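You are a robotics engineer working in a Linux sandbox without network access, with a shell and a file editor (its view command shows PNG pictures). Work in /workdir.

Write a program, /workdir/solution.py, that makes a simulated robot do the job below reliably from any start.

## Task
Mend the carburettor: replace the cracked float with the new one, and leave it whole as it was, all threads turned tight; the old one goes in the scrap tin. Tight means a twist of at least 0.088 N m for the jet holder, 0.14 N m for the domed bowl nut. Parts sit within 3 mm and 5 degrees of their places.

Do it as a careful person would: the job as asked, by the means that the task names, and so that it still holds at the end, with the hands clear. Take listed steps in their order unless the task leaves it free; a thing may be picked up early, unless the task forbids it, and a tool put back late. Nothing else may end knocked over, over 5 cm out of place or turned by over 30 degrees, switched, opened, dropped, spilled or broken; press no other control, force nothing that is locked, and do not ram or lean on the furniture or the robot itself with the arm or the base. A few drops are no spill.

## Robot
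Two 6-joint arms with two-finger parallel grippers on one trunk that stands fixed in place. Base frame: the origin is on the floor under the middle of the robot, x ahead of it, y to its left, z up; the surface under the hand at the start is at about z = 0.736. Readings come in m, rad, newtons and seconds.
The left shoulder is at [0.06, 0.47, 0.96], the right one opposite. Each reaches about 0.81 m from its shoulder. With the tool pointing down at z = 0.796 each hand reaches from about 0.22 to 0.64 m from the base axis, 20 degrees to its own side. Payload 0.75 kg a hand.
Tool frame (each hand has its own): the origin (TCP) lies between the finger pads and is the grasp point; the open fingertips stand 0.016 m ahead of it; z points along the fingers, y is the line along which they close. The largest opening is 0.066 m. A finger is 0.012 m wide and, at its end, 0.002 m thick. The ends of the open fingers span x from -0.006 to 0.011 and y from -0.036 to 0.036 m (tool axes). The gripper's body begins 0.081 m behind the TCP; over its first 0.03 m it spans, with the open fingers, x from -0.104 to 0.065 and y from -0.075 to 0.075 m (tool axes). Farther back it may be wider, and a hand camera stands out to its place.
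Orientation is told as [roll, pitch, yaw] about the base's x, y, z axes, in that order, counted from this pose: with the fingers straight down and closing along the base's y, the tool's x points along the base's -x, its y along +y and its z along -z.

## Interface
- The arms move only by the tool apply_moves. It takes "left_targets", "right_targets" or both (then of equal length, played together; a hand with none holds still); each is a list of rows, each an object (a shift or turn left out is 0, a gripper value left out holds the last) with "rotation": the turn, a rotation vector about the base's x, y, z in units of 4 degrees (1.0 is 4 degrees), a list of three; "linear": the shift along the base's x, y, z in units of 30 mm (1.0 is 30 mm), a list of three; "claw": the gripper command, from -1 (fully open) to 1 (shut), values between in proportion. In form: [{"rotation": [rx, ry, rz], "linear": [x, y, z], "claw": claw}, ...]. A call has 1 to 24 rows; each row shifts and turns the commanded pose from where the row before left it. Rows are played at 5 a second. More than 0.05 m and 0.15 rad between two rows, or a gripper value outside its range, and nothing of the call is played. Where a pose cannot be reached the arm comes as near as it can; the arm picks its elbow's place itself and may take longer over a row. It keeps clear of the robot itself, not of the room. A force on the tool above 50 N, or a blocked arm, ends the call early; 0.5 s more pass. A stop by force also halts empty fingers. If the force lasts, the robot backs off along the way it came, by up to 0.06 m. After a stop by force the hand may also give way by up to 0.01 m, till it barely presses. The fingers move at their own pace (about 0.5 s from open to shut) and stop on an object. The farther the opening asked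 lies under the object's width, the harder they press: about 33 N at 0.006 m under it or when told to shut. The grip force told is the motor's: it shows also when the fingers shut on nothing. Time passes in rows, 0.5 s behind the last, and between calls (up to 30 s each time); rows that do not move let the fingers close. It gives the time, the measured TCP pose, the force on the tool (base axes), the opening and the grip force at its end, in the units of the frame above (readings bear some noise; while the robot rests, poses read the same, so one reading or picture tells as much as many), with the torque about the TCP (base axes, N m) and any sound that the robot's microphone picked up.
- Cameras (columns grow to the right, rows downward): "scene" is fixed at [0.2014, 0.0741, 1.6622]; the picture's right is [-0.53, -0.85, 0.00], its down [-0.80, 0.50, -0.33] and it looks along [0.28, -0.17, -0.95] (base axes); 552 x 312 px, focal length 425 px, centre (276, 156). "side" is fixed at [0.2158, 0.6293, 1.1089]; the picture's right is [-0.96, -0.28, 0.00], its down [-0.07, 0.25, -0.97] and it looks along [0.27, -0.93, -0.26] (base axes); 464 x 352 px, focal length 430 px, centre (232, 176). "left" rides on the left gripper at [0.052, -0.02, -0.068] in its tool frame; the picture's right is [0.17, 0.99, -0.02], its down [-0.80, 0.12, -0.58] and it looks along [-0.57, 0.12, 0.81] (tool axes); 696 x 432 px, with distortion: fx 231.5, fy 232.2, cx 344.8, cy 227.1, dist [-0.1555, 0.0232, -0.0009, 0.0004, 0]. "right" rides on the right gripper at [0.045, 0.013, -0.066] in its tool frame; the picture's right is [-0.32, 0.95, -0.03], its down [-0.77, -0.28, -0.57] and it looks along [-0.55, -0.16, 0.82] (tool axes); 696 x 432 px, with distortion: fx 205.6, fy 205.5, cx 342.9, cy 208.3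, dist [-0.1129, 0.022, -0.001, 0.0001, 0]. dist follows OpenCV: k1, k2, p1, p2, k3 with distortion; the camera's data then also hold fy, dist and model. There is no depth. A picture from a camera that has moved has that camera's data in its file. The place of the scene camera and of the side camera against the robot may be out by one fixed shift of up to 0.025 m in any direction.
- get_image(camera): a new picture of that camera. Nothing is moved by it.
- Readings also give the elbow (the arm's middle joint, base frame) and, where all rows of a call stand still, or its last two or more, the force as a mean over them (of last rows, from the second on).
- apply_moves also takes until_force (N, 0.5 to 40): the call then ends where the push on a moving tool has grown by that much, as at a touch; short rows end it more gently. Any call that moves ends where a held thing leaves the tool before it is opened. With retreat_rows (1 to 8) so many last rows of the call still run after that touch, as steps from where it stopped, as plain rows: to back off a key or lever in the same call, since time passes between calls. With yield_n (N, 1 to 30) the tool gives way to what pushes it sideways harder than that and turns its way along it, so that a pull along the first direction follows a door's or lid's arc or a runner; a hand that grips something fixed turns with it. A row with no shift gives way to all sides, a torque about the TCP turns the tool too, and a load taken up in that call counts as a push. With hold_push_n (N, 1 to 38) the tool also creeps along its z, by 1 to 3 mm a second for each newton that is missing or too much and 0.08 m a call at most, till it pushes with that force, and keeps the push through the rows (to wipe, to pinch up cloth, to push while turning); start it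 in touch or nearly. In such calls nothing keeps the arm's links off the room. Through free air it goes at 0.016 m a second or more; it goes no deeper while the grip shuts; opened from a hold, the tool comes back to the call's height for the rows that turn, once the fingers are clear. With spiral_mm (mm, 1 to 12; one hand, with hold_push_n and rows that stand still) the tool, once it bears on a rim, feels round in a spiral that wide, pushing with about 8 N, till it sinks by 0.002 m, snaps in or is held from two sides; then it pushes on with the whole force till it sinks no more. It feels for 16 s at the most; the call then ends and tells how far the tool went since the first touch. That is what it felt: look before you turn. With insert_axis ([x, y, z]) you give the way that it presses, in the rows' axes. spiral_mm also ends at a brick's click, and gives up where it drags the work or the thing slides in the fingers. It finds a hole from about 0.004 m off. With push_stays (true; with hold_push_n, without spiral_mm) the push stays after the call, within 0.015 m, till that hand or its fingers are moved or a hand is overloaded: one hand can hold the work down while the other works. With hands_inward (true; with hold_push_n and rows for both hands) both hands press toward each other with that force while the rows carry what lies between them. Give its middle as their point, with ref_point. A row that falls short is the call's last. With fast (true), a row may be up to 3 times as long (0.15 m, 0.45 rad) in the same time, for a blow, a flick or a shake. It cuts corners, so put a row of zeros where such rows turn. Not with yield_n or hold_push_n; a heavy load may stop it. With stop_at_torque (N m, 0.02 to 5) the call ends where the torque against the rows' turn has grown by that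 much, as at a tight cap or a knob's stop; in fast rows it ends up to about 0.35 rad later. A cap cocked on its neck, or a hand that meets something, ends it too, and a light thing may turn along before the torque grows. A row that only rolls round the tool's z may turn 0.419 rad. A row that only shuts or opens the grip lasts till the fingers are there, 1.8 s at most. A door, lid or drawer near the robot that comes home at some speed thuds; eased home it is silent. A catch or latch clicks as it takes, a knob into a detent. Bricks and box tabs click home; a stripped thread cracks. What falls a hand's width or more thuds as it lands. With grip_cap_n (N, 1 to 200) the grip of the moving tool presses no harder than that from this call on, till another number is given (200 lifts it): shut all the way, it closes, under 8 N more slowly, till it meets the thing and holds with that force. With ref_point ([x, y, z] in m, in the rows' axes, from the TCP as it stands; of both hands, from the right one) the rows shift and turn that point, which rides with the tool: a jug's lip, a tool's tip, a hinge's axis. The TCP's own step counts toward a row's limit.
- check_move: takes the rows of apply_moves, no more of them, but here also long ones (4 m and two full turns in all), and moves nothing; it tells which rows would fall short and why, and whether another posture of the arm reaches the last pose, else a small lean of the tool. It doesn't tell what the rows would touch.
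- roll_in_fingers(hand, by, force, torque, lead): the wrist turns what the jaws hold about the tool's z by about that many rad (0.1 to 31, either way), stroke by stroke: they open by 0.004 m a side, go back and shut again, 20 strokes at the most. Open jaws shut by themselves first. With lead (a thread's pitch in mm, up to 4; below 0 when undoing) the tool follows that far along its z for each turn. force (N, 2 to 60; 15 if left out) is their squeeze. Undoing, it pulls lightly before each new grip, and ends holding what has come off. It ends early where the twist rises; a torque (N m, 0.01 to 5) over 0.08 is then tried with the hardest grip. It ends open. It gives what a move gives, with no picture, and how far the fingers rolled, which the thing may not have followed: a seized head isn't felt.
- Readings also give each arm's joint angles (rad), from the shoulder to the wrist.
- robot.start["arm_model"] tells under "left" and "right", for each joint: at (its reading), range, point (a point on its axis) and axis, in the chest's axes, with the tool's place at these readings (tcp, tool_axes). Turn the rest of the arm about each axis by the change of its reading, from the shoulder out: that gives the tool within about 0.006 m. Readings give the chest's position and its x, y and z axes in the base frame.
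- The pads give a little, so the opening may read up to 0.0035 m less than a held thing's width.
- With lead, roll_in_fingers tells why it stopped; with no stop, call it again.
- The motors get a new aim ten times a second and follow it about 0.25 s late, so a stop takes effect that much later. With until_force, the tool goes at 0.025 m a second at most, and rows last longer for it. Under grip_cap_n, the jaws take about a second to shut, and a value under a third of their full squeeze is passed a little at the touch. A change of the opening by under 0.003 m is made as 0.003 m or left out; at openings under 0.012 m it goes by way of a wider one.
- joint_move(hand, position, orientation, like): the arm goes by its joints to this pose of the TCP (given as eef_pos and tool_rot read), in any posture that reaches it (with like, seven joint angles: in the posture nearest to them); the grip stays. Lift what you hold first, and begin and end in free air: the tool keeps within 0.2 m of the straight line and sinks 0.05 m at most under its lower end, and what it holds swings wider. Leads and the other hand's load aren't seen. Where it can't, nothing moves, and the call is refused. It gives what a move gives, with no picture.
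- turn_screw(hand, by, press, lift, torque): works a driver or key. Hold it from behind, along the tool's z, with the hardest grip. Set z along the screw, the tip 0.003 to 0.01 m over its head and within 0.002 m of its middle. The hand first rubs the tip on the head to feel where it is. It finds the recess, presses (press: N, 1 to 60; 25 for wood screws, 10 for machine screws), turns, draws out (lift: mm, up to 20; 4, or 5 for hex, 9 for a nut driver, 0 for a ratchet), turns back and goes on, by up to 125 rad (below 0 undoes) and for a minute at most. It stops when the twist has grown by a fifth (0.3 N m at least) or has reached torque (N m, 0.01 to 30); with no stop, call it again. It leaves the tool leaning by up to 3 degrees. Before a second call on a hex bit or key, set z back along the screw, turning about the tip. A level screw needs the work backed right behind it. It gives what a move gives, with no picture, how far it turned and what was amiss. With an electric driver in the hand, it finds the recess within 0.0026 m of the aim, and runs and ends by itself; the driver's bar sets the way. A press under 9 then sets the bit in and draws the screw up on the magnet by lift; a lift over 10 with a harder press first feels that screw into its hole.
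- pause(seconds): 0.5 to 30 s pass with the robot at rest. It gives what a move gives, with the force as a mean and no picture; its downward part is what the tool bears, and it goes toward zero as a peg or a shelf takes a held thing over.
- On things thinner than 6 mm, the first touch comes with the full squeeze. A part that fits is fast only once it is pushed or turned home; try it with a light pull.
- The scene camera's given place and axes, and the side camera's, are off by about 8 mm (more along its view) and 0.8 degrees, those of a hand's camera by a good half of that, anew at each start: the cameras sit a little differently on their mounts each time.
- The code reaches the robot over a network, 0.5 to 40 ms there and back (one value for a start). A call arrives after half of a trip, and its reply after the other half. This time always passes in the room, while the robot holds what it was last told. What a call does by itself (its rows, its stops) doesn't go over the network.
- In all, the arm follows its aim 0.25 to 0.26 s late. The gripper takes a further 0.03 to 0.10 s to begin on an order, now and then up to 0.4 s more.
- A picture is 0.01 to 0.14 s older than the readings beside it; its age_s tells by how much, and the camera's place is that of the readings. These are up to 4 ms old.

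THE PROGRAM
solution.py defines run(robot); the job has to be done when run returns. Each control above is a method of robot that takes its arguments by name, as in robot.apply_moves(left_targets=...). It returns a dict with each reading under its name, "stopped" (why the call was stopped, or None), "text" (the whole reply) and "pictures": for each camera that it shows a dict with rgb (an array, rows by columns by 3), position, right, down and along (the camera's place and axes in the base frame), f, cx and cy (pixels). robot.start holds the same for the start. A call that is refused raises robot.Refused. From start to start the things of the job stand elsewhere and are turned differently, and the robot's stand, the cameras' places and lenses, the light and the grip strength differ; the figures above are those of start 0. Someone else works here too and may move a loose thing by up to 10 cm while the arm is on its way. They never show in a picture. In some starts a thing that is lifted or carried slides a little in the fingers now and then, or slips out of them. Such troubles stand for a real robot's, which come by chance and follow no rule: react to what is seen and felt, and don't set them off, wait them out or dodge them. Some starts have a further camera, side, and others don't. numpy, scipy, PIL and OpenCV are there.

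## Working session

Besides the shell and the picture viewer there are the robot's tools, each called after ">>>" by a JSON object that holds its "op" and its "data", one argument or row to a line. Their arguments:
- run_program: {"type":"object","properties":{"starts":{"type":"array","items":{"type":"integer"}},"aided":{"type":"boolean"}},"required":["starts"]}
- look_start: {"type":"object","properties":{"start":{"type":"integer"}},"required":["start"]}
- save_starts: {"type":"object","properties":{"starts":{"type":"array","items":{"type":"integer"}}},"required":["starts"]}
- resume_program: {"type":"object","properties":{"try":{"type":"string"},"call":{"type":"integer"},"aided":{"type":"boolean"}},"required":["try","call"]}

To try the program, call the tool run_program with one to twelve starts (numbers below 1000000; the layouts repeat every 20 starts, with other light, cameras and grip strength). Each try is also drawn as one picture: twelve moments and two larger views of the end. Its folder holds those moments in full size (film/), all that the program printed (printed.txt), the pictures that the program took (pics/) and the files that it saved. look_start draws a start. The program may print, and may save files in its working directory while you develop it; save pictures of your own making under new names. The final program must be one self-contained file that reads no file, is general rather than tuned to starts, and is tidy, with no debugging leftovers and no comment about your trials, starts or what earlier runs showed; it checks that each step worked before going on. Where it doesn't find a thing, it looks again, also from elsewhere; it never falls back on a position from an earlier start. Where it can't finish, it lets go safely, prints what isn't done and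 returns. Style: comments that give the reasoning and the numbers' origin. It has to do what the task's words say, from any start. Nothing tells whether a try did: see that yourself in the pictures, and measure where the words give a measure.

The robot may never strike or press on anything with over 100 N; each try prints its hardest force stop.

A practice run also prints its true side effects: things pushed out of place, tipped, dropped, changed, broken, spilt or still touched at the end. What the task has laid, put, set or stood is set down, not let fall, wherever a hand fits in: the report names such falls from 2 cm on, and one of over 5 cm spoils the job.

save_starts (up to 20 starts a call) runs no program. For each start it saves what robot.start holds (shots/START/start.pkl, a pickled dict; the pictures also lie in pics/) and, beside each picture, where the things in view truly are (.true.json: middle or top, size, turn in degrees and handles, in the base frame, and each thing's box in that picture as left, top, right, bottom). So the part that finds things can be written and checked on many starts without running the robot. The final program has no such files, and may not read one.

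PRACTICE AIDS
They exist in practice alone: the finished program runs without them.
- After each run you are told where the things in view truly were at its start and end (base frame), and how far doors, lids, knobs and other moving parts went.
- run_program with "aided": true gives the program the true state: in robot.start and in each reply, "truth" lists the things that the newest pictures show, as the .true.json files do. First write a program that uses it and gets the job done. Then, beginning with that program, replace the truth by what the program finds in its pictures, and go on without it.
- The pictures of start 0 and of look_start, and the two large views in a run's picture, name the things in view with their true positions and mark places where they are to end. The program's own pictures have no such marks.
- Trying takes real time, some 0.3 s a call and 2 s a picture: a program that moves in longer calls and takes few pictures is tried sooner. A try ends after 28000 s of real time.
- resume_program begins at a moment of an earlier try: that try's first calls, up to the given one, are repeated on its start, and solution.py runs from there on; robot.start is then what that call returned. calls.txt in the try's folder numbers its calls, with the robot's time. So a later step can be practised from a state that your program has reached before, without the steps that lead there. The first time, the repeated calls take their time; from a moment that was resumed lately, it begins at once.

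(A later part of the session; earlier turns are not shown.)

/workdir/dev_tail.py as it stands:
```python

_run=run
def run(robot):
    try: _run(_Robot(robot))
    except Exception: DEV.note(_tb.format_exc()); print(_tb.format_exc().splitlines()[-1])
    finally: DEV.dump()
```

>>> {"op": "run_program", "data": {
  "starts": [533,520,523,525,527,532,534,538,539,535]
}}

```text
start 533: the program ran to its end; ended at 2104 s after 1764 calls; force stops 0; side effects: none; picture: runs/046_start533/film.png
truly, at the start (base frame, m): carburettor body middle [0.478, -0.074, 0.806], turned -81.0 degrees; float middle [0.447, -0.289, 0.75], turned 30.0 degrees; float bowl middle [0.478, -0.074, 0.843], turned -81.0 degrees; red fibre washer middle [0.478, -0.074, 0.869], turned -81.0 degrees; domed bowl nut middle [0.478, -0.074, 0.878], turned -81.0 degrees; scrap tin top [0.464, 0.076, 0.738], turned -89.0 degrees; scrap tin middle [0.464, 0.076, 0.747], turned -89.0 degrees; carburettor parts board middle [0.499, -0.296, 0.742], turned -82.0 degrees
truly, at the end (base frame, m): carburettor body middle [0.478, -0.074, 0.806], turned -81.0 degrees; float middle [0.447, -0.289, 0.75], turned 30.0 degrees; baffle plate middle [0.478, -0.074, 0.845], turned -81.0 degrees; float bowl middle [0.312, 0.013, 0.759], turned -62.0 degrees; red fibre washer middle [0.478, -0.465, 0.736], turned -120.0 degrees; jet holder middle [0.478, -0.074, 0.856], turned -167.0 degrees; domed bowl nut middle [0.345, -0.205, 0.742], turned 72.0 degrees; cracked float middle [0.479, -0.074, 0.83], turned -81.0 degrees; scrap tin top [0.464, 0.076, 0.738], turned -89.0 degrees; carburettor parts board middle [0.499, -0.296, 0.742], turned -82.0 degrees
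Stopped: the jet holder slipped out of the fingers. Not done: jet holder to the table, baffle to the table, cracked float to the tin, new float to the stud, baffle to the stud, jet holder to the stud, bowl to the stud, washer to the stud, domed nut to the stud.

start 520: the program ran to its end; ended at 3761 s after 3379 calls; force stops 0; side effects: none; picture: runs/046_start520/film.png
truly, at the start (base frame, m): carburettor body middle [0.418, -0.059, 0.809], turned -107.0 degrees; float middle [0.272, -0.254, 0.752], turned -121.0 degrees; float bowl middle [0.418, -0.059, 0.846], turned -107.0 degrees; red fibre washer middle [0.418, -0.059, 0.872], turned -107.0 degrees; domed bowl nut middle [0.418, -0.059, 0.881], turned -107.0 degrees; scrap tin top [0.491, 0.059, 0.74], turned -85.0 degrees; scrap tin middle [0.491, 0.059, 0.749], turned -85.0 degrees; carburettor parts board middle [0.321, -0.283, 0.744], turned -104.0 degrees
truly, at the end (base frame, m): carburettor body middle [0.418, -0.073, 0.809], turned -118.0 degrees; float middle [0.419, -0.073, 0.833], turned -130.0 degrees; float bowl middle [0.418, -0.072, 0.846], turned -117.0 degrees; red fibre washer middle [0.418, -0.074, 0.872], turned -122.0 degrees; jet holder middle [0.418, -0.073, 0.857], turned 151.0 degrees; domed bowl nut middle [0.418, -0.073, 0.881], turned 11.0 degrees; cracked float middle [0.492, 0.053, 0.748], turned -109.0 degrees; scrap tin top [0.491, 0.059, 0.74], turned -85.0 degrees; carburettor parts board middle [0.321, -0.283, 0.744], turned -104.0 degrees

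start 523: the program ran to its end; ended at 3154 s after 2785 calls; force stops 0; side effects: none; picture: runs/046_start523/film.png
truly, at the start (base frame, m): carburettor body middle [0.327, 0.028, 0.806], turned -111.0 degrees; float middle [0.286, -0.176, 0.75], turned 71.0 degrees; float bowl middle [0.327, 0.028, 0.844], turned -111.0 degrees; red fibre washer middle [0.327, 0.028, 0.87], turned -111.0 degrees; domed bowl nut middle [0.327, 0.028, 0.879], turned -111.0 degrees; scrap tin top [0.376, 0.204, 0.737], turned -72.0 degrees; carburettor parts board middle [0.337, -0.197, 0.741], turned -93.0 degrees; scrap tin middle [0.376, 0.204, 0.746], turned -72.0 degrees; carburettor leaflet middle [0.633, 0.04, 0.866], turned -90.0 degrees
truly, at the end (base frame, m): carburettor body middle [0.312, 0.031, 0.806], turned -124.0 degrees; float middle [0.312, 0.031, 0.83], turned 66.0 degrees; float bowl middle [0.312, 0.03, 0.844], turned -120.0 degrees; red fibre washer middle [0.312, 0.032, 0.87], turned -123.0 degrees; domed bowl nut middle [0.312, 0.031, 0.879], turned 19.0 degrees; cracked float middle [0.38, 0.202, 0.746], turned -92.0 degrees; scrap tin top [0.376, 0.204, 0.737], turned -72.0 degrees; scrap tin middle [0.376, 0.204, 0.746], turned -72.0 degrees; carburettor parts board middle [0.337, -0.197, 0.741], turned -93.0 degrees

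start 525: the program ran to its end; ended at 3038 s after 2669 calls; force stops 0; side effects: none; picture: runs/046_start525/film.png
truly, at the start (base frame, m): carburettor body middle [0.318, -0.075, 0.809], turned -87.0 degrees; float middle [0.287, -0.24, 0.754], turned 175.0 degrees; float bowl middle [0.318, -0.075, 0.846], turned -87.0 degrees; red fibre washer middle [0.318, -0.075, 0.871], turned -87.0 degrees; domed bowl nut middle [0.318, -0.075, 0.88], turned -87.0 degrees; scrap tin top [0.383, 0.067, 0.742], turned -66.0 degrees; scrap tin middle [0.383, 0.067, 0.75], turned -66.0 degrees; carburettor parts board middle [0.318, -0.271, 0.746], turned -95.0 degrees
truly, at the end (base frame, m): carburettor body middle [0.316, -0.096, 0.809], turned -104.0 degrees; float middle [0.317, -0.096, 0.833], turned 151.0 degrees; float bowl middle [0.317, -0.096, 0.846], turned -102.0 degrees; red fibre washer middle [0.317, -0.096, 0.871], turned -96.0 degrees; jet holder middle [0.316, -0.096, 0.857], turned -95.0 degrees; domed bowl nut middle [0.316, -0.096, 0.88], turned -97.0 degrees; cracked float middle [0.386, 0.064, 0.75], turned -73.0 degrees; scrap tin top [0.385, 0.065, 0.742], turned -66.0 degrees; carburettor parts board middle [0.318, -0.271, 0.746], turned -95.0 degrees

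start 527: the program ran to its end; ended at 2774 s after 2354 calls; force stops 0; side effects: none; picture: runs/046_start527/film.png
truly, at the start (base frame, m): carburettor body middle [0.338, 0.016, 0.807], turned -63.0 degrees; float middle [0.369, -0.182, 0.753], turned 152.0 degrees; float bowl middle [0.338, 0.016, 0.842], turned -63.0 degrees; red fibre washer middle [0.338, 0.016, 0.867], turned -63.0 degrees; domed bowl nut middle [0.338, 0.016, 0.876], turned -63.0 degrees; scrap tin top [0.474, 0.079, 0.742], turned -78.0 degrees; scrap tin middle [0.474, 0.079, 0.75], turned -78.0 degrees; carburettor parts board middle [0.442, -0.231, 0.745], turned -87.0 degrees
truly, at the end (base frame, m): carburettor body middle [0.338, 0.016, 0.807], turned -63.0 degrees; float middle [0.338, 0.017, 0.83], turned 166.0 degrees; float bowl middle [0.338, 0.015, 0.842], turned -61.0 degrees; domed bowl nut middle [0.397, 0.207, 0.745], turned -9.0 degrees; cracked float middle [0.475, 0.077, 0.75], turned -66.0 degrees; scrap tin top [0.474, 0.079, 0.742], turned -78.0 degrees; carburettor parts board middle [0.443, -0.23, 0.745], turned -87.0 degrees
Stopped: the washer cannot be found. Not done: washer to the stud, domed nut to the stud.

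start 532: the program ran to its end; ended at 2772 s after 2380 calls; force stops 0; side effects: none; picture: runs/046_start532/film.png
truly, at the start (base frame, m): carburettor body middle [0.389, -0.08, 0.815], turned -106.0 degrees; float middle [0.275, -0.209, 0.758], turned 126.0 degrees; float bowl middle [0.389, -0.08, 0.852], turned -106.0 degrees; red fibre washer middle [0.389, -0.08, 0.878], turned -106.0 degrees; domed bowl nut middle [0.389, -0.08, 0.887], turned -106.0 degrees; scrap tin top [0.413, 0.06, 0.745], turned -70.0 degrees; scrap tin middle [0.413, 0.06, 0.753], turned -70.0 degrees; carburettor parts board middle [0.263, -0.278, 0.75], turned -102.0 degrees; carburettor leaflet middle [0.687, -0.121, 0.874], turned -84.0 degrees
truly, at the end (base frame, m): carburettor body middle [0.387, -0.084, 0.815], turned -107.0 degrees; float middle [0.386, -0.084, 0.838], turned 124.0 degrees; baffle plate middle [0.387, -0.084, 0.854], turned -109.0 degrees; float bowl middle [0.387, -0.085, 0.852], turned -106.0 degrees; red fibre washer middle [0.554, -0.149, 0.743], turned -83.0 degrees; domed bowl nut middle [0.425, -0.268, 0.749], turned -122.0 degrees; cracked float middle [0.412, 0.057, 0.754], turned -96.0 degrees; scrap tin top [0.413, 0.057, 0.745], turned -69.0 degrees; carburettor parts board middle [0.263, -0.278, 0.75], turned -102.0 degrees
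Stopped: the washer is out of reach. Not done: washer to the stud, domed nut to the stud.

start 534: the program ran to its end; ended at 3257 s after 2862 calls; force stops 0; side effects: none; picture: runs/046_start534/film.png
truly, at the start (base frame, m): carburettor body middle [0.373, 0.069, 0.812], turned -77.0 degrees; float middle [0.354, -0.153, 0.757], turned -43.0 degrees; float bowl middle [0.373, 0.069, 0.849], turned -77.0 degrees; red fibre washer middle [0.373, 0.069, 0.875], turned -77.0 degrees; domed bowl nut middle [0.373, 0.069, 0.884], turned -77.0 degrees; scrap tin top [0.473, 0.204, 0.744], turned -84.0 degrees; carburettor parts board middle [0.39, -0.186, 0.748], turned -109.0 degrees; scrap tin middle [0.473, 0.204, 0.753], turned -84.0 degrees
truly, at the end (base frame, m): carburettor body middle [0.374, 0.074, 0.812], turned -75.0 degrees; float middle [0.375, 0.073, 0.836], turned -66.0 degrees; float bowl middle [0.374, 0.073, 0.849], turned -80.0 degrees; red fibre washer middle [0.375, 0.073, 0.875], turned -92.0 degrees; domed bowl nut middle [0.374, 0.074, 0.884], turned -128.0 degrees; cracked float middle [0.473, 0.202, 0.753], turned -57.0 degrees; scrap tin top [0.473, 0.203, 0.744], turned -84.0 degrees; carburettor parts board middle [0.39, -0.186, 0.748], turned -109.0 degrees; scrap tin middle [0.473, 0.203, 0.753], turned -84.0 degrees

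start 538: the program ran to its end; ended at 3533 s after 3087 calls; force stops 0; side effects: none; picture: runs/046_start538/film.png
truly, at the start (base frame, m): carburettor body middle [0.328, 0.002, 0.8], turned -86.0 degrees; float middle [0.383, -0.324, 0.746], turned -82.0 degrees; float bowl middle [0.328, 0.002, 0.835], turned -86.0 degrees; red fibre washer middle [0.328, 0.002, 0.859], turned -86.0 degrees; domed bowl nut middle [0.328, 0.002, 0.868], turned -86.0 degrees; scrap tin top [0.51, 0.049, 0.735], turned -121.0 degrees; scrap tin middle [0.51, 0.049, 0.743], turned -121.0 degrees; carburettor parts board middle [0.44, -0.296, 0.738], turned -90.0 degrees
truly, at the end (base frame, m): carburettor body middle [0.315, 0.03, 0.8], turned -112.0 degrees; float middle [0.315, 0.03, 0.822], turned -72.0 degrees; float bowl middle [0.315, 0.03, 0.835], turned -111.0 degrees; red fibre washer middle [0.315, 0.03, 0.859], turned -95.0 degrees; domed bowl nut middle [0.315, 0.03, 0.868], turned -85.0 degrees; cracked float middle [0.513, 0.047, 0.743], turned -67.0 degrees; scrap tin top [0.51, 0.049, 0.735], turned -121.0 degrees; carburettor parts board middle [0.44, -0.296, 0.738], turned -90.0 degrees

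start 539: the program ran to its end; ended at 3091 s after 2695 calls; force stops 0; side effects: none; picture: runs/046_start539/film.png
truly, at the start (base frame, m): carburettor body middle [0.33, -0.07, 0.814], turned -116.0 degrees; float middle [0.31, -0.337, 0.76], turned 14.0 degrees; float bowl middle [0.33, -0.07, 0.849], turned -116.0 degrees; red fibre washer middle [0.33, -0.07, 0.874], turned -116.0 degrees; domed bowl nut middle [0.33, -0.07, 0.883], turned -116.0 degrees; scrap tin top [0.465, 0.043, 0.748], turned -97.0 degrees; carburettor parts board middle [0.353, -0.365, 0.752], turned -96.0 degrees; scrap tin middle [0.465, 0.043, 0.756], turned -97.0 degrees
truly, at the end (base frame, m): carburettor body middle [0.33, -0.071, 0.814], turned -117.0 degrees; float middle [0.33, -0.071, 0.837], turned 40.0 degrees; baffle plate middle [0.33, -0.071, 0.851], turned -104.0 degrees; float bowl middle [0.33, -0.071, 0.849], turned -115.0 degrees; red fibre washer middle [0.33, -0.072, 0.874], turned -116.0 degrees; domed bowl nut middle [0.33, -0.071, 0.883], turned 106.0 degrees; cracked float middle [0.466, 0.044, 0.756], turned -98.0 degrees; scrap tin top [0.464, 0.044, 0.748], turned -97.0 degrees; carburettor parts board middle [0.354, -0.364, 0.752], turned -96.0 degrees

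start 535: the program ran to its end; ended at 2808 s after 2434 calls; force stops 0; side effects: none; picture: runs/046_start535/film.png
truly, at the start (base frame, m): carburettor body middle [0.371, -0.155, 0.813], turned -82.0 degrees; float middle [0.346, -0.294, 0.759], turned 3.0 degrees; float bowl middle [0.371, -0.155, 0.849], turned -82.0 degrees; red fibre washer middle [0.371, -0.155, 0.874], turned -82.0 degrees; domed bowl nut middle [0.371, -0.155, 0.883], turned -82.0 degrees; scrap tin top [0.4, -0.022, 0.747], turned -106.0 degrees; scrap tin middle [0.4, -0.022, 0.755], turned -106.0 degrees; carburettor parts board middle [0.371, -0.391, 0.751], turned -94.0 degrees; carburettor leaflet middle [0.708, -0.121, 0.876], turned -95.0 degrees
truly, at the end (base frame, m): carburettor body middle [0.36, -0.166, 0.813], turned -88.0 degrees; float middle [0.36, -0.165, 0.836], turned 124.0 degrees; float bowl middle [0.36, -0.166, 0.849], turned -84.0 degrees; red fibre washer middle [0.36, -0.166, 0.874], turned -84.0 degrees; domed bowl nut middle [0.36, -0.166, 0.883], turned -165.0 degrees; cracked float middle [0.403, -0.019, 0.755], turned -74.0 degrees; scrap tin top [0.4, -0.021, 0.747], turned -106.0 degrees; carburettor parts board middle [0.372, -0.391, 0.751], turned -94.0 degrees
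```

```bash
cd /workdir && cmp solution.py solution_final_c.py && for s in 533 527 532; do echo == $s; ls runs/046_start$s; ls runs/046_start$s/pics | wc -l; cat runs/046_start$s/printed.txt; head -c 600 runs/046_start$s/calls.txt; done
```

```text
== 533
calls.txt
film
film.png
pics
printed.txt
solution.py
210
Stopped: the jet holder slipped out of the fingers. Not done: jet holder to the table, baffle to the table, cracked float to the tin, new float to the stud, baffle to the stud, jet holder to the stud, bowl to the stud, washer to the stud, domed nut to the stud.
1 1.8 s joint_move
2 3.5 s joint_move
3 5.9 s apply_moves
4 5.9 s get_image
5 8.5 s apply_moves
6 8.5 s get_image
7 10.7 s apply_moves
8 10.7 s get_image
9 13.7 s apply_moves
10 13.7 s get_image
11 17.3 s apply_moves
12 17.3 s get_image
13 20.5 s apply_moves
14 20.5 s get_image
15 24.1 s apply_moves
16 24.1 s get_image
17 27.0 s apply_moves
18 27.1 s get_image
19 31.4 s apply_moves
20 31.5 s get_image
21 34.8 s apply_moves
22 34.9 s get_image
23 38.2 s apply_moves
24 38.3 s get_image
25 42.2 s apply_moves
26 42.3 s get_image
27 45.8 s apply_moves
28 45.9 s get_image
29 48.0 s joint_move
30 50.== 527
calls.txt
film
film.png
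pics
printed.txt
solution.py
310
Stopped: the washer cannot be found. Not done: washer to the stud, domed nut to the stud.
1 1.8 s joint_move
2 3.5 s joint_move
3 5.8 s apply_moves
4 5.8 s get_image
5 8.4 s apply_moves
6 8.4 s get_image
7 10.5 s apply_moves
8 10.5 s get_image
9 13.3 s apply_moves
10 13.3 s get_image
11 16.8 s apply_moves
12 16.9 s get_image
13 20.0 s apply_moves
14 20.0 s get_image
15 23.6 s apply_moves
16 23.6 s get_image
17 26.5 s apply_moves
18 26.5 s get_image
19 30.9 s apply_moves
20 30.9 s get_image
21 34.2 s apply_moves
22 34.2 s get_image
23 37.6 s apply_moves
24 37.6 s get_image
25 41.5 s apply_moves
26 41.5 s get_image
27 45.1 s apply_moves
28 45.1 s get_image
29 47.2 s joint_move
30 49.== 532
calls.txt
film
film.png
pics
printed.txt
solution.py
288
Stopped: the washer is out of reach. Not done: washer to the stud, domed nut to the stud.
1 1.5 s joint_move
2 3.5 s joint_move
3 5.9 s apply_moves
4 5.9 s get_image
5 8.4 s apply_moves
6 8.5 s get_image
7 10.6 s apply_moves
8 10.6 s get_image
9 13.4 s apply_moves
10 13.4 s get_image
11 17.0 s apply_moves
12 17.0 s get_image
13 20.1 s apply_moves
14 20.1 s get_image
15 23.7 s apply_moves
16 23.7 s get_image
17 26.7 s apply_moves
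18 26.7 s get_image
19 31.0 s apply_moves
20 31.1 s get_image
21 34.4 s apply_moves
22 34.4 s get_image
23 37.8 s apply_moves
24 37.8 s get_image
25 41.8 s apply_moves
26 41.8 s get_image
27 45.3 s apply_moves
28 45.3 s get_image
29 47.4 s joint_move
30 49.
```

```bash
cd /workdir && ls src && cat src/*arm*.py
```

```text
00_doc.py
10_core.py
20_arm.py
30_calib.py
40_vision.py
50_parts.py
60_job.py
# ---------------------------------------------------------------- one arm

class Arm:
    """One arm, moved in joint space so that each joint's friction can be allowed for.

    q and R are the true joint angles and tool axes: the readings plus the calibrated offsets.
    p is the point that is steered: between the fingertips, or the underside of what they hold.
    """

    # How far each joint trails its aim (rad): half the hysteresis seen when it is swept to and fro.
    PLAY = np.array([0.003, 0.014, 0.006, 0.003, 0.002, 0.002])
    # The aims' lead (rad) in the middle of the play, which gravity sets: the centimetre that the tool hangs low.
    SAG = np.array([0, -0.02, -0.006, 0, 0, 0])
    # Joint travel (rad) that counts as one unit of cost in a fine correction; the sticky shoulder is spared.
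    EASE = np.array([0.02, 0.004, 0.02, 0.008, 0.012, 0.03])
    # Shift of the aims (rad) for one more newton straight down, from the arm's stiffness of about 1.5 N/mm.
    PRESS = np.array([0, 0.001, 0.0014, 0, 0, 0])

    def __init__(self, robot, side):
        self.robot, self.side = robot, side
        self.kin = Kinematics(robot.start, side)
        self.offsets, self.table = np.zeros(6), None
        self.point = np.zeros(3)
        self.take(robot.start)
        self.aim = self.motors              # what the motors are told, as joint angles
        self.slack = np.zeros(6)            # -1..1: on which side of its play each joint stands
        self.trail = []                     # each free move of the joints, and how far their aims then led
        self.sag = self.SAG.copy()
        camera = View(robot.start["pictures"][side])
        self.mount = self.R.T @ (camera.C - self.p), self.R.T @ camera.R
        self.top_ray = self.R.T @ camera.rays([(camera.K[0, 2], 0)])[0]
        self.carry(None)

    def take(self, reply):
        """Keep the readings of a reply."""
        read = {key[len(self.side) + 1:]: value for key, value in reply.items()
                if key.startswith(self.side + "_")}
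        coarse = self.kin.signs * np.array(read["joint angles"])[MOVING]
        # The pose is told to 0.1 mm, finer than the joint angles are.
        axes = Rotation.from_euler("xyz", read["tool_rot"]).as_matrix() @ FINGERS_DOWN
        fine = self.kin.solve(self.kin.origin + read["eef_pos"], axes, coarse)
        self.motors = coarse if fine is None else fine
        self.q = self.motors + self.offsets
        self.tcp, self.R = self.kin.pose(self.q)
        self.p = self.tcp + self.R @ self.point
        self.width, self.squeeze = read["gripper_width"], read["grip_force"]
        self.force, self.moment = np.array(read["contact_force"]), np.array(read["moment"])
        self.reply = reply
        DEV.took(self)  #dev
        return reply

    def shift_frame(self, shift):
        """Lay this arm's picture of the room onto the other's."""
        self.kin.move(shift)
        self.take(self.reply)

    def carry(self, part):
        """From now on steer this part, which the fingers have centred between them (None: the fingertips)."""
        self.load, self.held_width = part, self.width
        self.point = UP * TIP if part is None else self.R.T @ (part.place - self.tcp) * [1, 0, 1]
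        self.p = self.tcp + self.R @ self.point

    def look(self, with_load=False):
        """A picture with the calibrated camera's pose; the fingers are masked, and unless asked for, their load."""
        view = View(self.robot.get_image(camera=self.side)["pictures"][self.side])
        view.motors = self.motors
        view.C, view.R = self.tcp + self.R @ self.mount[0], self.R @ self.mount[1]
        solids = [self.tcp + corners @ self.R.T for corners in finger_solids(self.width)]
        if self.load and not with_load:
            solids.append(self.p + circles([(self.load.radius + 0.002, h) for h in (0, self.load.height)]))
        view.hidden = cover(view, solids)
        DEV.view(view, self)  #dev
        return view

    def stand_back(self, R, drop, margin):
        """The shift of the hand that brings into view what lies drop below it, and margin all round."""
        lens, ray, back = R @ (self.mount[0] - self.point), R @ self.top_ray, unit(R[:, 0] * LEVEL)
        nearest = lens - ray * (lens[2] + drop) / ray[2]
        return back * max(margin - nearest @ back, 0)

    def attitude(self, place, spin=0.0, lean=0.0):
        """Tool axes over a place. At spin 0 the fingers close across the arm and lean points them outward;
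        they always close along a level line, so a part keeps level under any spin."""
        heading = np.arctan2(*(place - self.kin.shoulder)[1::-1])
        return turn(UP * (heading + spin)) @ turn([0, -lean, 0]) @ FINGERS_DOWN

    def upright(self):
        """The present tool axes with the lean taken out."""
        return turn(np.cross(self.R[:, 2], -UP)) @ self.R

    def posture(self, p, R):
        return self.kin.posture(p - R @ self.point, R)

    def within_reach(self, p, R, bend):
        """The point, drawn in toward the shoulder till the elbow keeps that bend (rad)."""
        for _ in range(150):
            q = self.posture(p, R)
            if q is not None and q[2] > bend:
                break
            p = p - 0.002 * unit((p - self.kin.shoulder) * LEVEL)
        return p

    def play(self, steps, opening=None, rest=1, **options):
        """Play rows for each step of the joints' aims, then rest rows, and check that the load is still held."""
        if not all(self.kin.allows(self.aim + sum(steps[:n + 1])) for n in range(len(steps))):
            raise Trouble("the %s arm would leave its joints' range" % self.side)
        rows, start, (p, R) = [], self.motors, self.kin.pose(self.aim)
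        for step in steps:
            self.aim = self.aim + step
            self.slack = np.clip(self.slack + step / self.PLAY, -1, 1)
            p_next, R_next = self.kin.pose(self.aim)
            shift, rotation = p_next - p, turn_between(R, R_next)
            parts = int(max(norm(shift) / 0.048, norm(rotation) / (0.3 if "fast" in options else 0.145))) + 1
            rows += [{"linear": (shift / parts / 0.03).tolist(),
                      "rotation": (np.degrees(rotation) / parts / 4).tolist()} for _ in range(parts)]
            p, R = p_next, R_next
        rows += [{"linear": [0, 0, 0]} for _ in range(rest)]
        if opening is not None:
            rows[0]["claw"] = float(np.clip(1 - 2 * opening / FULL_OPENING, -1, 1))
        for first in range(0, len(rows), 24):
            targets = {self.side + "_targets": rows[first:first + 24]}
            if self.take(self.robot.apply_moves(**targets, **options))["stopped"]:
                break
        stopped = self.reply["stopped"] or np.abs(self.aim - self.motors).max() > 0.3
        if stopped:                         # the sum of the rows no longer tells the aim
            DEV.note("STOP", stopped)  #dev
            self.aim, self.slack = self.motors + self.sag, np.zeros(6)
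            self.refresh()
        elif abs(self.force[2]) < 4.5:
            self.trail.append((self.motors - start, self.aim - self.motors))
        if self.load and self.width < self.held_width - 0.003:      # more than a hexagon's corners make
            part, part.place = self.load, self.p.copy()
            self.carry(None)
            raise Mishap("the %s slipped out of the fingers" % part.name)
        if stopped:
            raise Mishap("the %s arm was stopped on its way" % self.side)

    def jump(self, aim):
        """Go by the joints. The order is absolute, so it also ends any drift in the sum of the rows."""
        p, R = self.kin.pose(aim)
        angles = Rotation.from_matrix(R @ FINGERS_DOWN).as_euler("xyz")
        like = np.insert(self.kin.signs * aim, 2, 0)
        self.take(self.robot.joint_move(hand=self.side, position=(p - self.kin.origin).tolist(),
                                        orientation=angles.tolist(), like=like.tolist()))
        self.aim, self.slack = aim, np.clip(self.slack + (aim - self.aim) / self.PLAY, -1, 1)

    def refresh(self):
        """Make sure of the aim, and learn from the moves so far where each joint's mid-play lies."""
        with contextlib.suppress(self.robot.Refused):
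            self.jump(self.aim)
        for joint, (moves, leads) in enumerate(np.transpose(self.trail)):
            sides = leads[moves > 0.001], leads[moves < -0.001]
            if min(map(len, sides)) >= 3:
                self.sag[joint] = np.mean([np.median(side) for side in sides])

    def glide(self, p, R, pace=0.02, **options):
        """Go in a straight line, pace metres a row; the wrist rolls the way that stays in its range."""
        goal = self.posture(p, R)
        if goal is None:
            raise Trouble("the %s arm cannot reach %s" % (self.side, np.round(p, 3)))
        roll = goal[5] - self.q[5]
        shift, swing = p - self.p, turn_between(self.R, R @ turn(-roll * UP))
        count = int(max(norm(shift) / pace, (norm(swing) + abs(roll)) / 0.135)) + 1
        steps, q, slack = [], self.q, self.slack
        for part in np.arange(1, count + 1) / count:
            axes = turn(part * swing) @ self.R @ turn(part * roll * UP)
            last, q = q, self.kin.solve(self.p + part * shift - axes @ self.point, axes, q)
            if q is None:
                raise Trouble("the %s arm has no straight way to %s" % (self.side, np.round(p, 3)))
            # A joint that reverses gets its play taken up as it sets off.
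            before, slack = slack, np.clip(slack + (q - last) / (0.6 * self.PLAY), -1, 1)
            steps.append(q - last + self.PLAY * (slack - before))
        self.play(steps, **options)

    def roll(self, angle, **options):
        """Turn the last joint alone; seen from above, a positive angle is clockwise and tightens."""
        pieces = int(abs(angle) / 2) + 1
        self.play(pieces * [np.r_[np.zeros(5), angle / pieces]], **options)

    def nudge(self, shift, R):
        """One small correction that puts position before orientation (0.2 mm weighs as 0.25 degrees)."""
        J = self.kin.chain(self.q)[2]
        lead = J[:3] @ ((self.aim - self.motors - self.sag) * [1, 0, 1, 1, 1, 1]) * LEVEL
        if norm(lead) > 0.008:              # something holds the tool: about 3 N sideways is enough
            shift = shift - unit(lead) * max(shift @ unit(lead), 0)
        weight = np.repeat([1 / 0.0002, 1 / 0.0044], 3)
        J[:3] += np.cross(J[3:].T, self.p - self.tcp).T
        J, wish = J * weight[:, None], np.r_[shift, 0.4 * turn_between(self.R, R)] * weight
        self.play([np.linalg.solve(J.T @ J + np.diag(self.EASE ** -2), J.T @ wish)])

    def settle(self, p, R, within=0.0006, height=0.0015):
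        """Correct by halves (whole corrections overshoot) until that near, sideways and in height."""
        for _ in range(25):
            error = p - self.p
            if (norm(error[:2]) < within and abs(error[2]) < max(height, within)
                    and norm(turn_between(self.R, R)) < max(0.012, 8 * within)):
                return True
            self.nudge(0.5 * error, R)
        return False

    def steady(self, **options):
        """Rest with the shoulder's and elbow's aims near mid-play, where the motors' jitter cannot shift them."""
        self.play([(self.motors + self.sag - self.aim) * [0, 0.7, 0.5, 0, 0, 0]], rest=2, **options)

    def creep(self, p, R, step=0.002, limit=3.5):
        """Go up or down to p in small corrected steps. False if more than limit newtons resist."""
        way, dragging, resisted = np.sign(p[2] - self.p[2]), [2.0], 0
        # First wind the shoulder's aim through its play, or the elbow would swing the hand sideways.
        start, wind = self.q[1], self.PLAY[1] * (1 + way * self.slack[1])
        for _ in range(6 if wind > 0.002 else 0):
            self.play([np.eye(6)[1] * -way * wind])
            wind = 0.004
            if abs(self.q[1] - start) > 0.0008 or -way * self.force[2] > 5:
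                break
        for _ in range(int(2 * abs(p[2] - self.p[2]) / step) + 40):
            error, before = p - self.p, self.p[2]
            if way * error[2] < 0.0005:
                return True
            stride = min(step * np.clip(1.6 - norm(error[:2]) / 0.0012, 0.4, 1), max(0.7 * abs(error[2]), 0.0008))
            self.nudge(0.5 * error * LEVEL + way * stride * UP, R)
            push = -way * self.force[2]
            if way * (self.p[2] - before) > 0.0008:
                dragging.append(min(push, 5.0))                 # what friction alone makes the force read
            excess = push - np.median(dragging)
            resisted = resisted + 1 if excess > limit else 0
            if resisted >= 2 or excess > 2.5 * limit:
                break
        return False

    def bear(self, force):
        """Take all strain off what the tool rests on or grips, then press straight down with about that force."""
        self.play([self.motors + self.sag + self.PRESS * force - self.aim])
        self.slack, start = np.zeros(6), self.p[2]
        for _ in range(6):
            missing = force - self.force[2]
            if abs(missing) < 2 or abs(self.p[2] - start) > 0.0008:
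                break
            self.play([self.PRESS * np.clip(missing, -6, 6)])

    def twist(self):
        """The torque against a tightening turn, as the mean of three readings."""
        readings = []
        for _ in range(3):
            self.play([])
            readings.append(self.moment[2])
        return np.mean(readings)

    def grip(self, force):
        """Shut with that force. A corner that slides off the pads stops the call, so it is then made again."""
        for _ in range(3):
            with contextlib.suppress(Mishap):
                return self.play([], opening=0, rest=4, grip_cap_n=force)

    def release(self, opening):
        self.carry(None)
        self.play([], opening=opening, rest=2)
```

View /workdir/runs/046_start533/film.png

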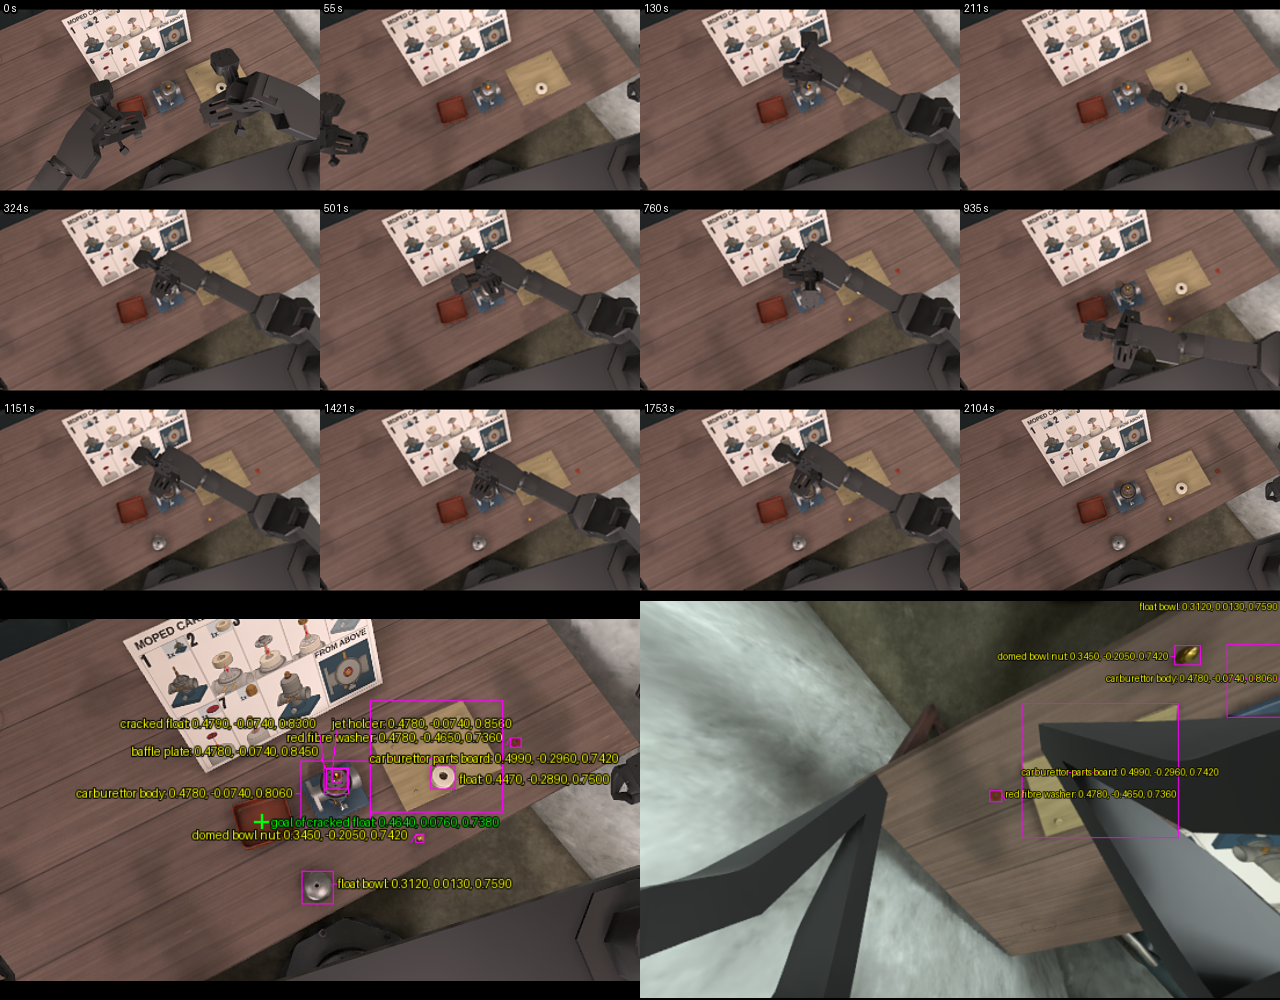

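View /workdir/runs/046_start527/film.png

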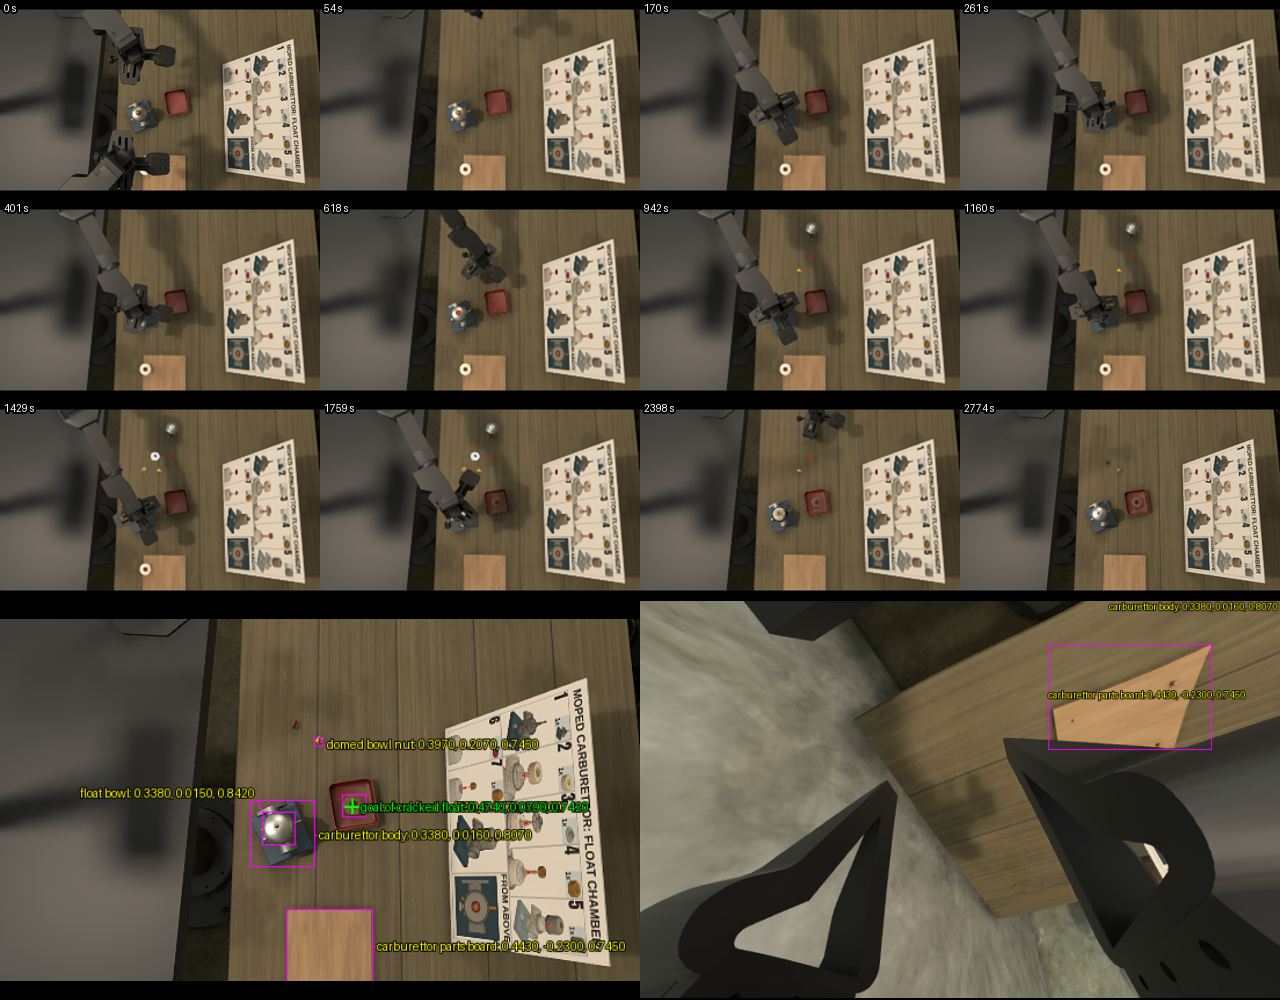

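View /workdir/runs/046_start532/film.png

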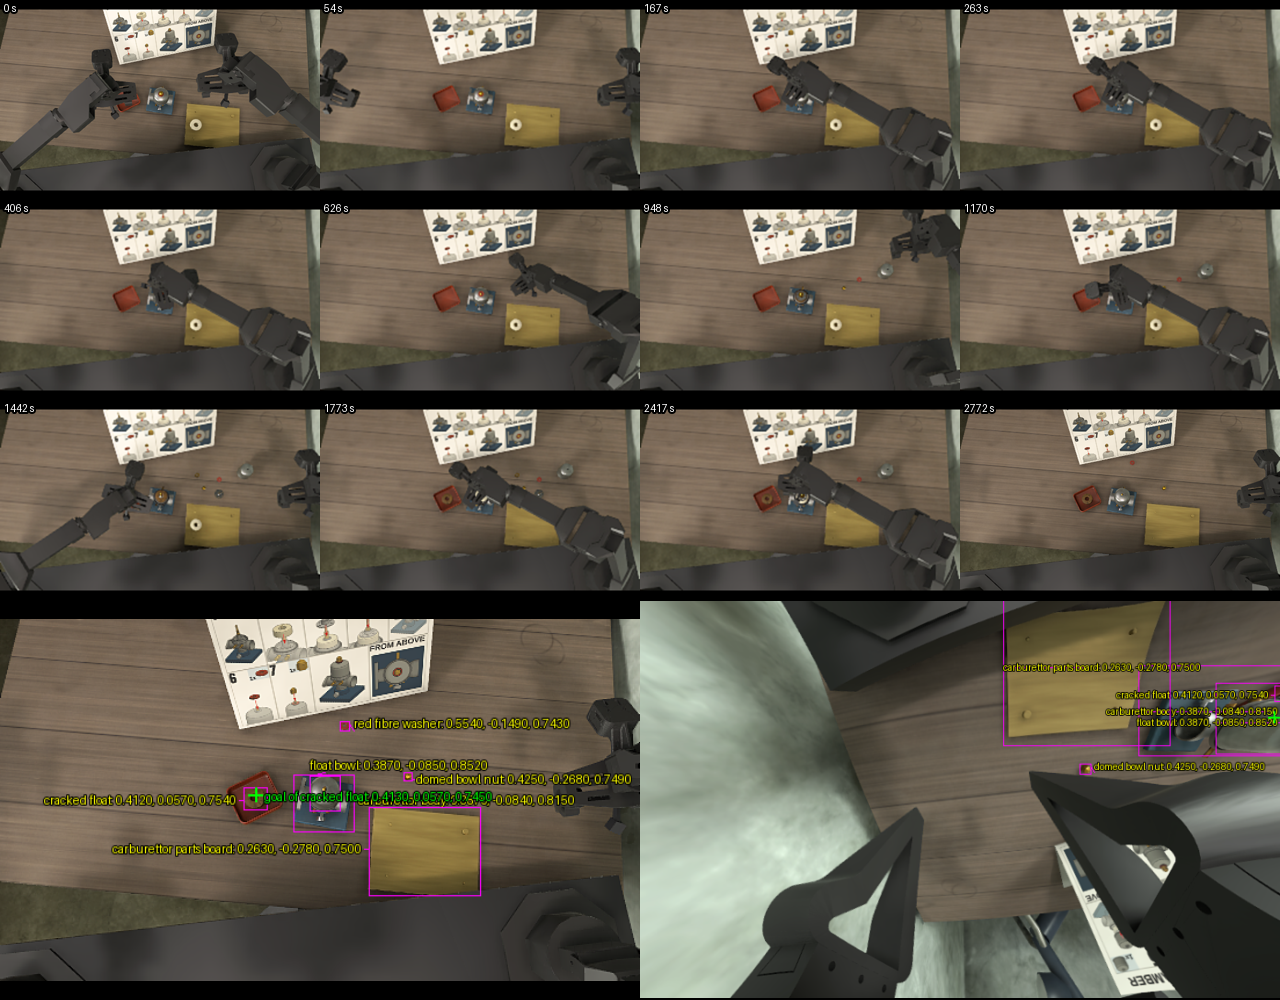

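```bash
cd /workdir && for s in 533 527 532; do echo == $s; ls runs/046_start$s/pics | grep png | sed 's/.png//' | sort -n | tail -75 | tr '\n' ' '; echo; done; ls *.py; cat dev.py 2>/dev/null | head -150; cat build.py
```

```text
== 533
080_right 086_right 091_right 194_right 200_right 206_right 308_right 310_right 325_right 328_right 345_right 347_right 362_right 364_right 378_right 380_right 407_right 409_right 431_right 433_right 505_right 511_right 520_right 524_right 614_right 621_right 627_right 630_right 636_right 640_right 643_right 791_right 797_right 804_right 809_right 865_right 867_right 895_right 897_right 941_right 949_right 955_right 1018_right 1022_right 1027_right 1094_right 1100_right 1105_right 1174_right 1178_right 1181_right 1256_right 1263_right 1271_right 1352_right 1356_right 1362_right 1419_right 1424_right 1429_right 1506_right 1513_right 1517_right 1581_right 1586_right 1590_right 1667_right 1671_right 1676_right 1736_right 1740_right 1745_right 1818_right 1825_right 1828_right 
== 527
1004_left 1007_left 1109_left 1115_left 1120_left 1123_left 1218_left 1275_left 1281_left 1285_left 1288_left 1298_right 1302_right 1307_right 1313_right 1317_right 1364_right 1399_right 1512_left 1516_left 1519_left 1525_left 1528_left 1565_left 1578_left 1642_left 1646_left 1649_left 1657_left 1663_left 1696_left 1776_left 1778_left 1810_left 1812_left 1839_left 1841_left 1888_left 1890_left 1941_left 1943_left 1967_left 1969_left 2001_left 2005_left 2008_left 2014_left 2017_left 2093_left 2137_left 2233_left 2238_left 2241_left 2247_left 2250_left 2263_left 2269_left 2273_left 2280_left 2286_left 2289_left 2321_left 2343_left 2349_left 2356_left 2362_left 2369_left 2376_left 2382_left 2388_left 2394_left 2401_left 2407_left 2413_left 2423_left 
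== 532
880_right 893_right 895_right 911_right 914_right 941_right 943_right 957_right 959_right 1042_right 1048_right 1052_right 1056_right 1169_right 1177_right 1181_right 1184_right 1196_left 1199_left 1205_left 1309_left 1361_left 1370_right 1376_right 1381_right 1388_right 1391_right 1437_right 1455_right 1556_right 1560_right 1563_right 1569_right 1572_right 1604_right 1622_right 1691_right 1699_right 1705_right 1713_right 1718_right 1764_right 1868_right 1870_right 1911_right 1913_right 1944_right 1946_right 1995_right 1997_right 2048_right 2050_right 2090_right 2092_right 2126_right 2134_right 2137_right 2145_right 2149_right 2229_right 2244_right 2337_right 2341_right 2346_right 2352_right 2356_right 2385_right 2410_right 2414_right 2419_right 2423_right 2434_right 2440_right 2446_right 2449_right 
base.py
build.py
calls.py
dev_head.py
dev_tail.py
e1.py
ed.py
fitm.py
lib.py
mk_abs.py
mk_nut.py
mkds.py
mkds2.py
mont.py
moved.py
off.py
old_vision.py
probe.py
resume.py
sfm.py
solution.py
solution_final_a.py
solution_final_b.py
solution_final_c.py
t_513.py
t_abs.py
t_abs2.py
t_abs3.py
t_abs4.py
t_abs5.py
t_b.py
t_bare.py
t_bf.py
t_c.py
t_c2.py
t_cal.py
t_cam.py
t_drop.py
t_e.py
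t_e2.py
t_f.py
t_fit.py
t_fl.py
t_g.py
t_gx.py
t_h.py
t_h2.py
t_h3.py
t_h4.py
t_i.py
t_i2.py
t_j.py
t_jet.py
t_l.py
t_marg.py
t_n.py
t_nut.py
t_nut2.py
t_o.py
t_p.py
t_park.py
t_plan.py
t_r.py
t_r2.py
t_r3.py
t_r4.py
t_rise.py
t_room.py
t_s.py
t_seen.py
t_sh.py
t_sh2.py
t_slip.py
t_stud.py
t_t.py
t_t2.py
t_t3.py
t_tin.py
t_tin2.py
t_turns.py
t_v.py
t_w.py
t_x.py
t_z.py
tab.py
ut.py
x1.py
x_body.py
x_common.py
x_drag.py
x_drop.py
x_tip.py
x_up.py
x_w.py
x_w2.py
x_washer.py
import sys,glob,re
mode=sys.argv[1]
files=sorted(glob.glob('/workdir/src/*.py'))
s=''.join(open(f).read()+'\n' for f in files)
if mode=='final':
    s=''.join(l for l in s.splitlines(True) if not l.rstrip().endswith('#dev'))
    s=re.sub(r'\n{4,}','\n\n\n',s).rstrip()+'\n'; assert 'DEV' not in s
else:
    for f in sys.argv[2:]:
        if f.endswith('.py'): s+='\n'+open(f).read(); continue
        import pickle,base64,numpy as np
        run,key=(f.split(':')+['state'])[:2]
        d=pickle.load(open(glob.glob('/workdir/runs/%s*/log.pkl'%run)[0],'rb'))['data']; S=dict(d[key]); st=dict(d.get('start0',d['start']))
        st['pictures']={k:{**p,'rgb':np.zeros((2,2,3),np.uint8)} for k,p in st['pictures'].items()}; S['start']=st
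        s+='\nSTATE=%r\n'%base64.b64encode(pickle.dumps(S))
    s=open('/workdir/dev_head.py').read()+s+open('/workdir/dev_tail.py').read()
compile(s,'s','exec'); open('/workdir/solution.py','w').write(s); print(len(s.splitlines()),'lines')
```

```bash
cd /workdir && ls runs/046_start533/film && cat mont.py resume.py dev_tail.py off.py && python3 - <<'E'
import cv2,numpy as np
def m(fs,out,cols,sc=1):
    ims=[]
    for f in fs:
        im=cv2.imread(f); im=cv2.resize(im,(int(520*sc),int(325*sc))); cv2.putText(im,f.split('/')[-1],(5,18),0,.55,(0,255,255),1); ims.append(im)
    while len(ims)%cols: ims.append(ims[0]*0)
    cv2.imwrite(out,np.vstack([np.hstack(ims[i:i+cols]) for i in range(0,len(ims),cols)]))
m(['runs/046_start533/pics/%s_right.png'%n for n in '809 865 867 895 897 955'.split()]+['runs/046_start527/pics/%s_left.png'%n for n in '2289 2321 2343 2349 2356 2362'.split()],'/tmp/m.png',3)
E
```

```text
00_0s.png
01_55s.png
02_130s.png
03_211s.png
04_324s.png
05_501s.png
06_760s.png
07_935s.png
08_1151s.png
09_1421s.png
10_1753s.png
11_2104s.png
import sys,cv2,numpy as np
# usage: mont.py out cols scale files...   (file may be name:x0,y0,x1,y1 ; suffix ! rotates 180)
out=sys.argv[1]; cols=int(sys.argv[2]); sc=float(sys.argv[3]); ims=[]
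for f in sys.argv[4:]:
    rot=f.endswith('!'); f=f.rstrip('!')
    n,*c=f.split(':'); im=cv2.imread(n)
    if c:
        x0,y0,x1,y1=map(int,c[0].split(',')); im=im[y0:y1,x0:x1]
    if rot: im=im[::-1,::-1]
    im=cv2.resize(im,None,fx=sc,fy=sc,interpolation=cv2.INTER_CUBIC if sc>1 else cv2.INTER_AREA)
    cv2.putText(im,n.split('/')[-1][:-4],(3,12),0,0.45,(0,255,255),1); ims.append(im)
H=max(i.shape[0] for i in ims); W=max(i.shape[1] for i in ims)
rows=(len(ims)+cols-1)//cols; M=np.zeros((rows*H,cols*W,3),np.uint8)
for k,i in enumerate(ims): M[k//cols*H:k//cols*H+i.shape[0],k%cols*W:k%cols*W+i.shape[1]]=i
cv2.imwrite(out,M)
def restore(robot):
    S=_pk.loads(_b64.b64decode(STATE)); robot.start={**S['start'],**robot.start,'pictures':S['start']['pictures']}
    job=Job(robot); job.__dict__.update({'first_foot':S['job']['foot'],**S['job']}); r=robot.pause(seconds=.5)
    job.parts={}
    for k,d in S['parts'].items():
        p=job.parts[k]=Part(k,job.mm,**PARTS[k]); p.__dict__.update({x:y for x,y in d.items() if x in('place','on','home')})
    for a,(d,o) in zip(job.arms,S['arms']): a.__dict__.update(d); a.kin.move(o); a.take(r)
    job.main,job.working=job.arms[S['main']],job.arms[S['working']]
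    DEV.keep('start0',S['start']); return job,S['n']
def run(robot):
    job,n0=restore(robot)
    for n,step in enumerate(STEPS):
        if n0<=n<globals().get('UPTO',99): DEV.checkpoint(job,n); job.move(*step)
    job.withdraw(); DEV.note('DONE')

_run=run
def run(robot):
    try: _run(_Robot(robot))
    except Exception: DEV.note(_tb.format_exc()); print(_tb.format_exc().splitlines()[-1])
    finally: DEV.dump()
import glob,pickle,sys,time,types
src=''.join(open(f).read() for f in sorted(glob.glob('/workdir/src/*.py')))
class _D:
    def __getattr__(s,k): return lambda *a,**k:None
DEV=_D()
exec(compile(src,'SRC','exec'))
from ut import *
np.set_printoptions(suppress=True,linewidth=200,precision=2)
def mkview(d):
    v=View.__new__(View); v.__dict__.update(d); return v
def truth(t): return {o['name']:o for o in t if 'centre' in o}
def load(run):
    d=pickle.load(open(glob.glob('/workdir/runs/%s*/log.pkl'%run)[0] if '/' not in run else run,'rb'))
    V=[mkview(v) for v in d['views']]
    for v in V: v.rgb=cv2.imdecode(v.png,1); v.hidden=cv2.imdecode(v.hid,0)>0 if hasattr(v,'hid') else np.zeros(v.rgb.shape[:2],bool)
    d['views']=V; return d
def crop(v,p,n=120,S=3):
    c=v.project(p); return cv2.resize(cv2.getRectSubPix(v.rgb,(n,n),tuple(map(float,np.clip(c,0,[695,431])))),None,fx=S,fy=S,interpolation=cv2.INTER_CUBIC)
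```

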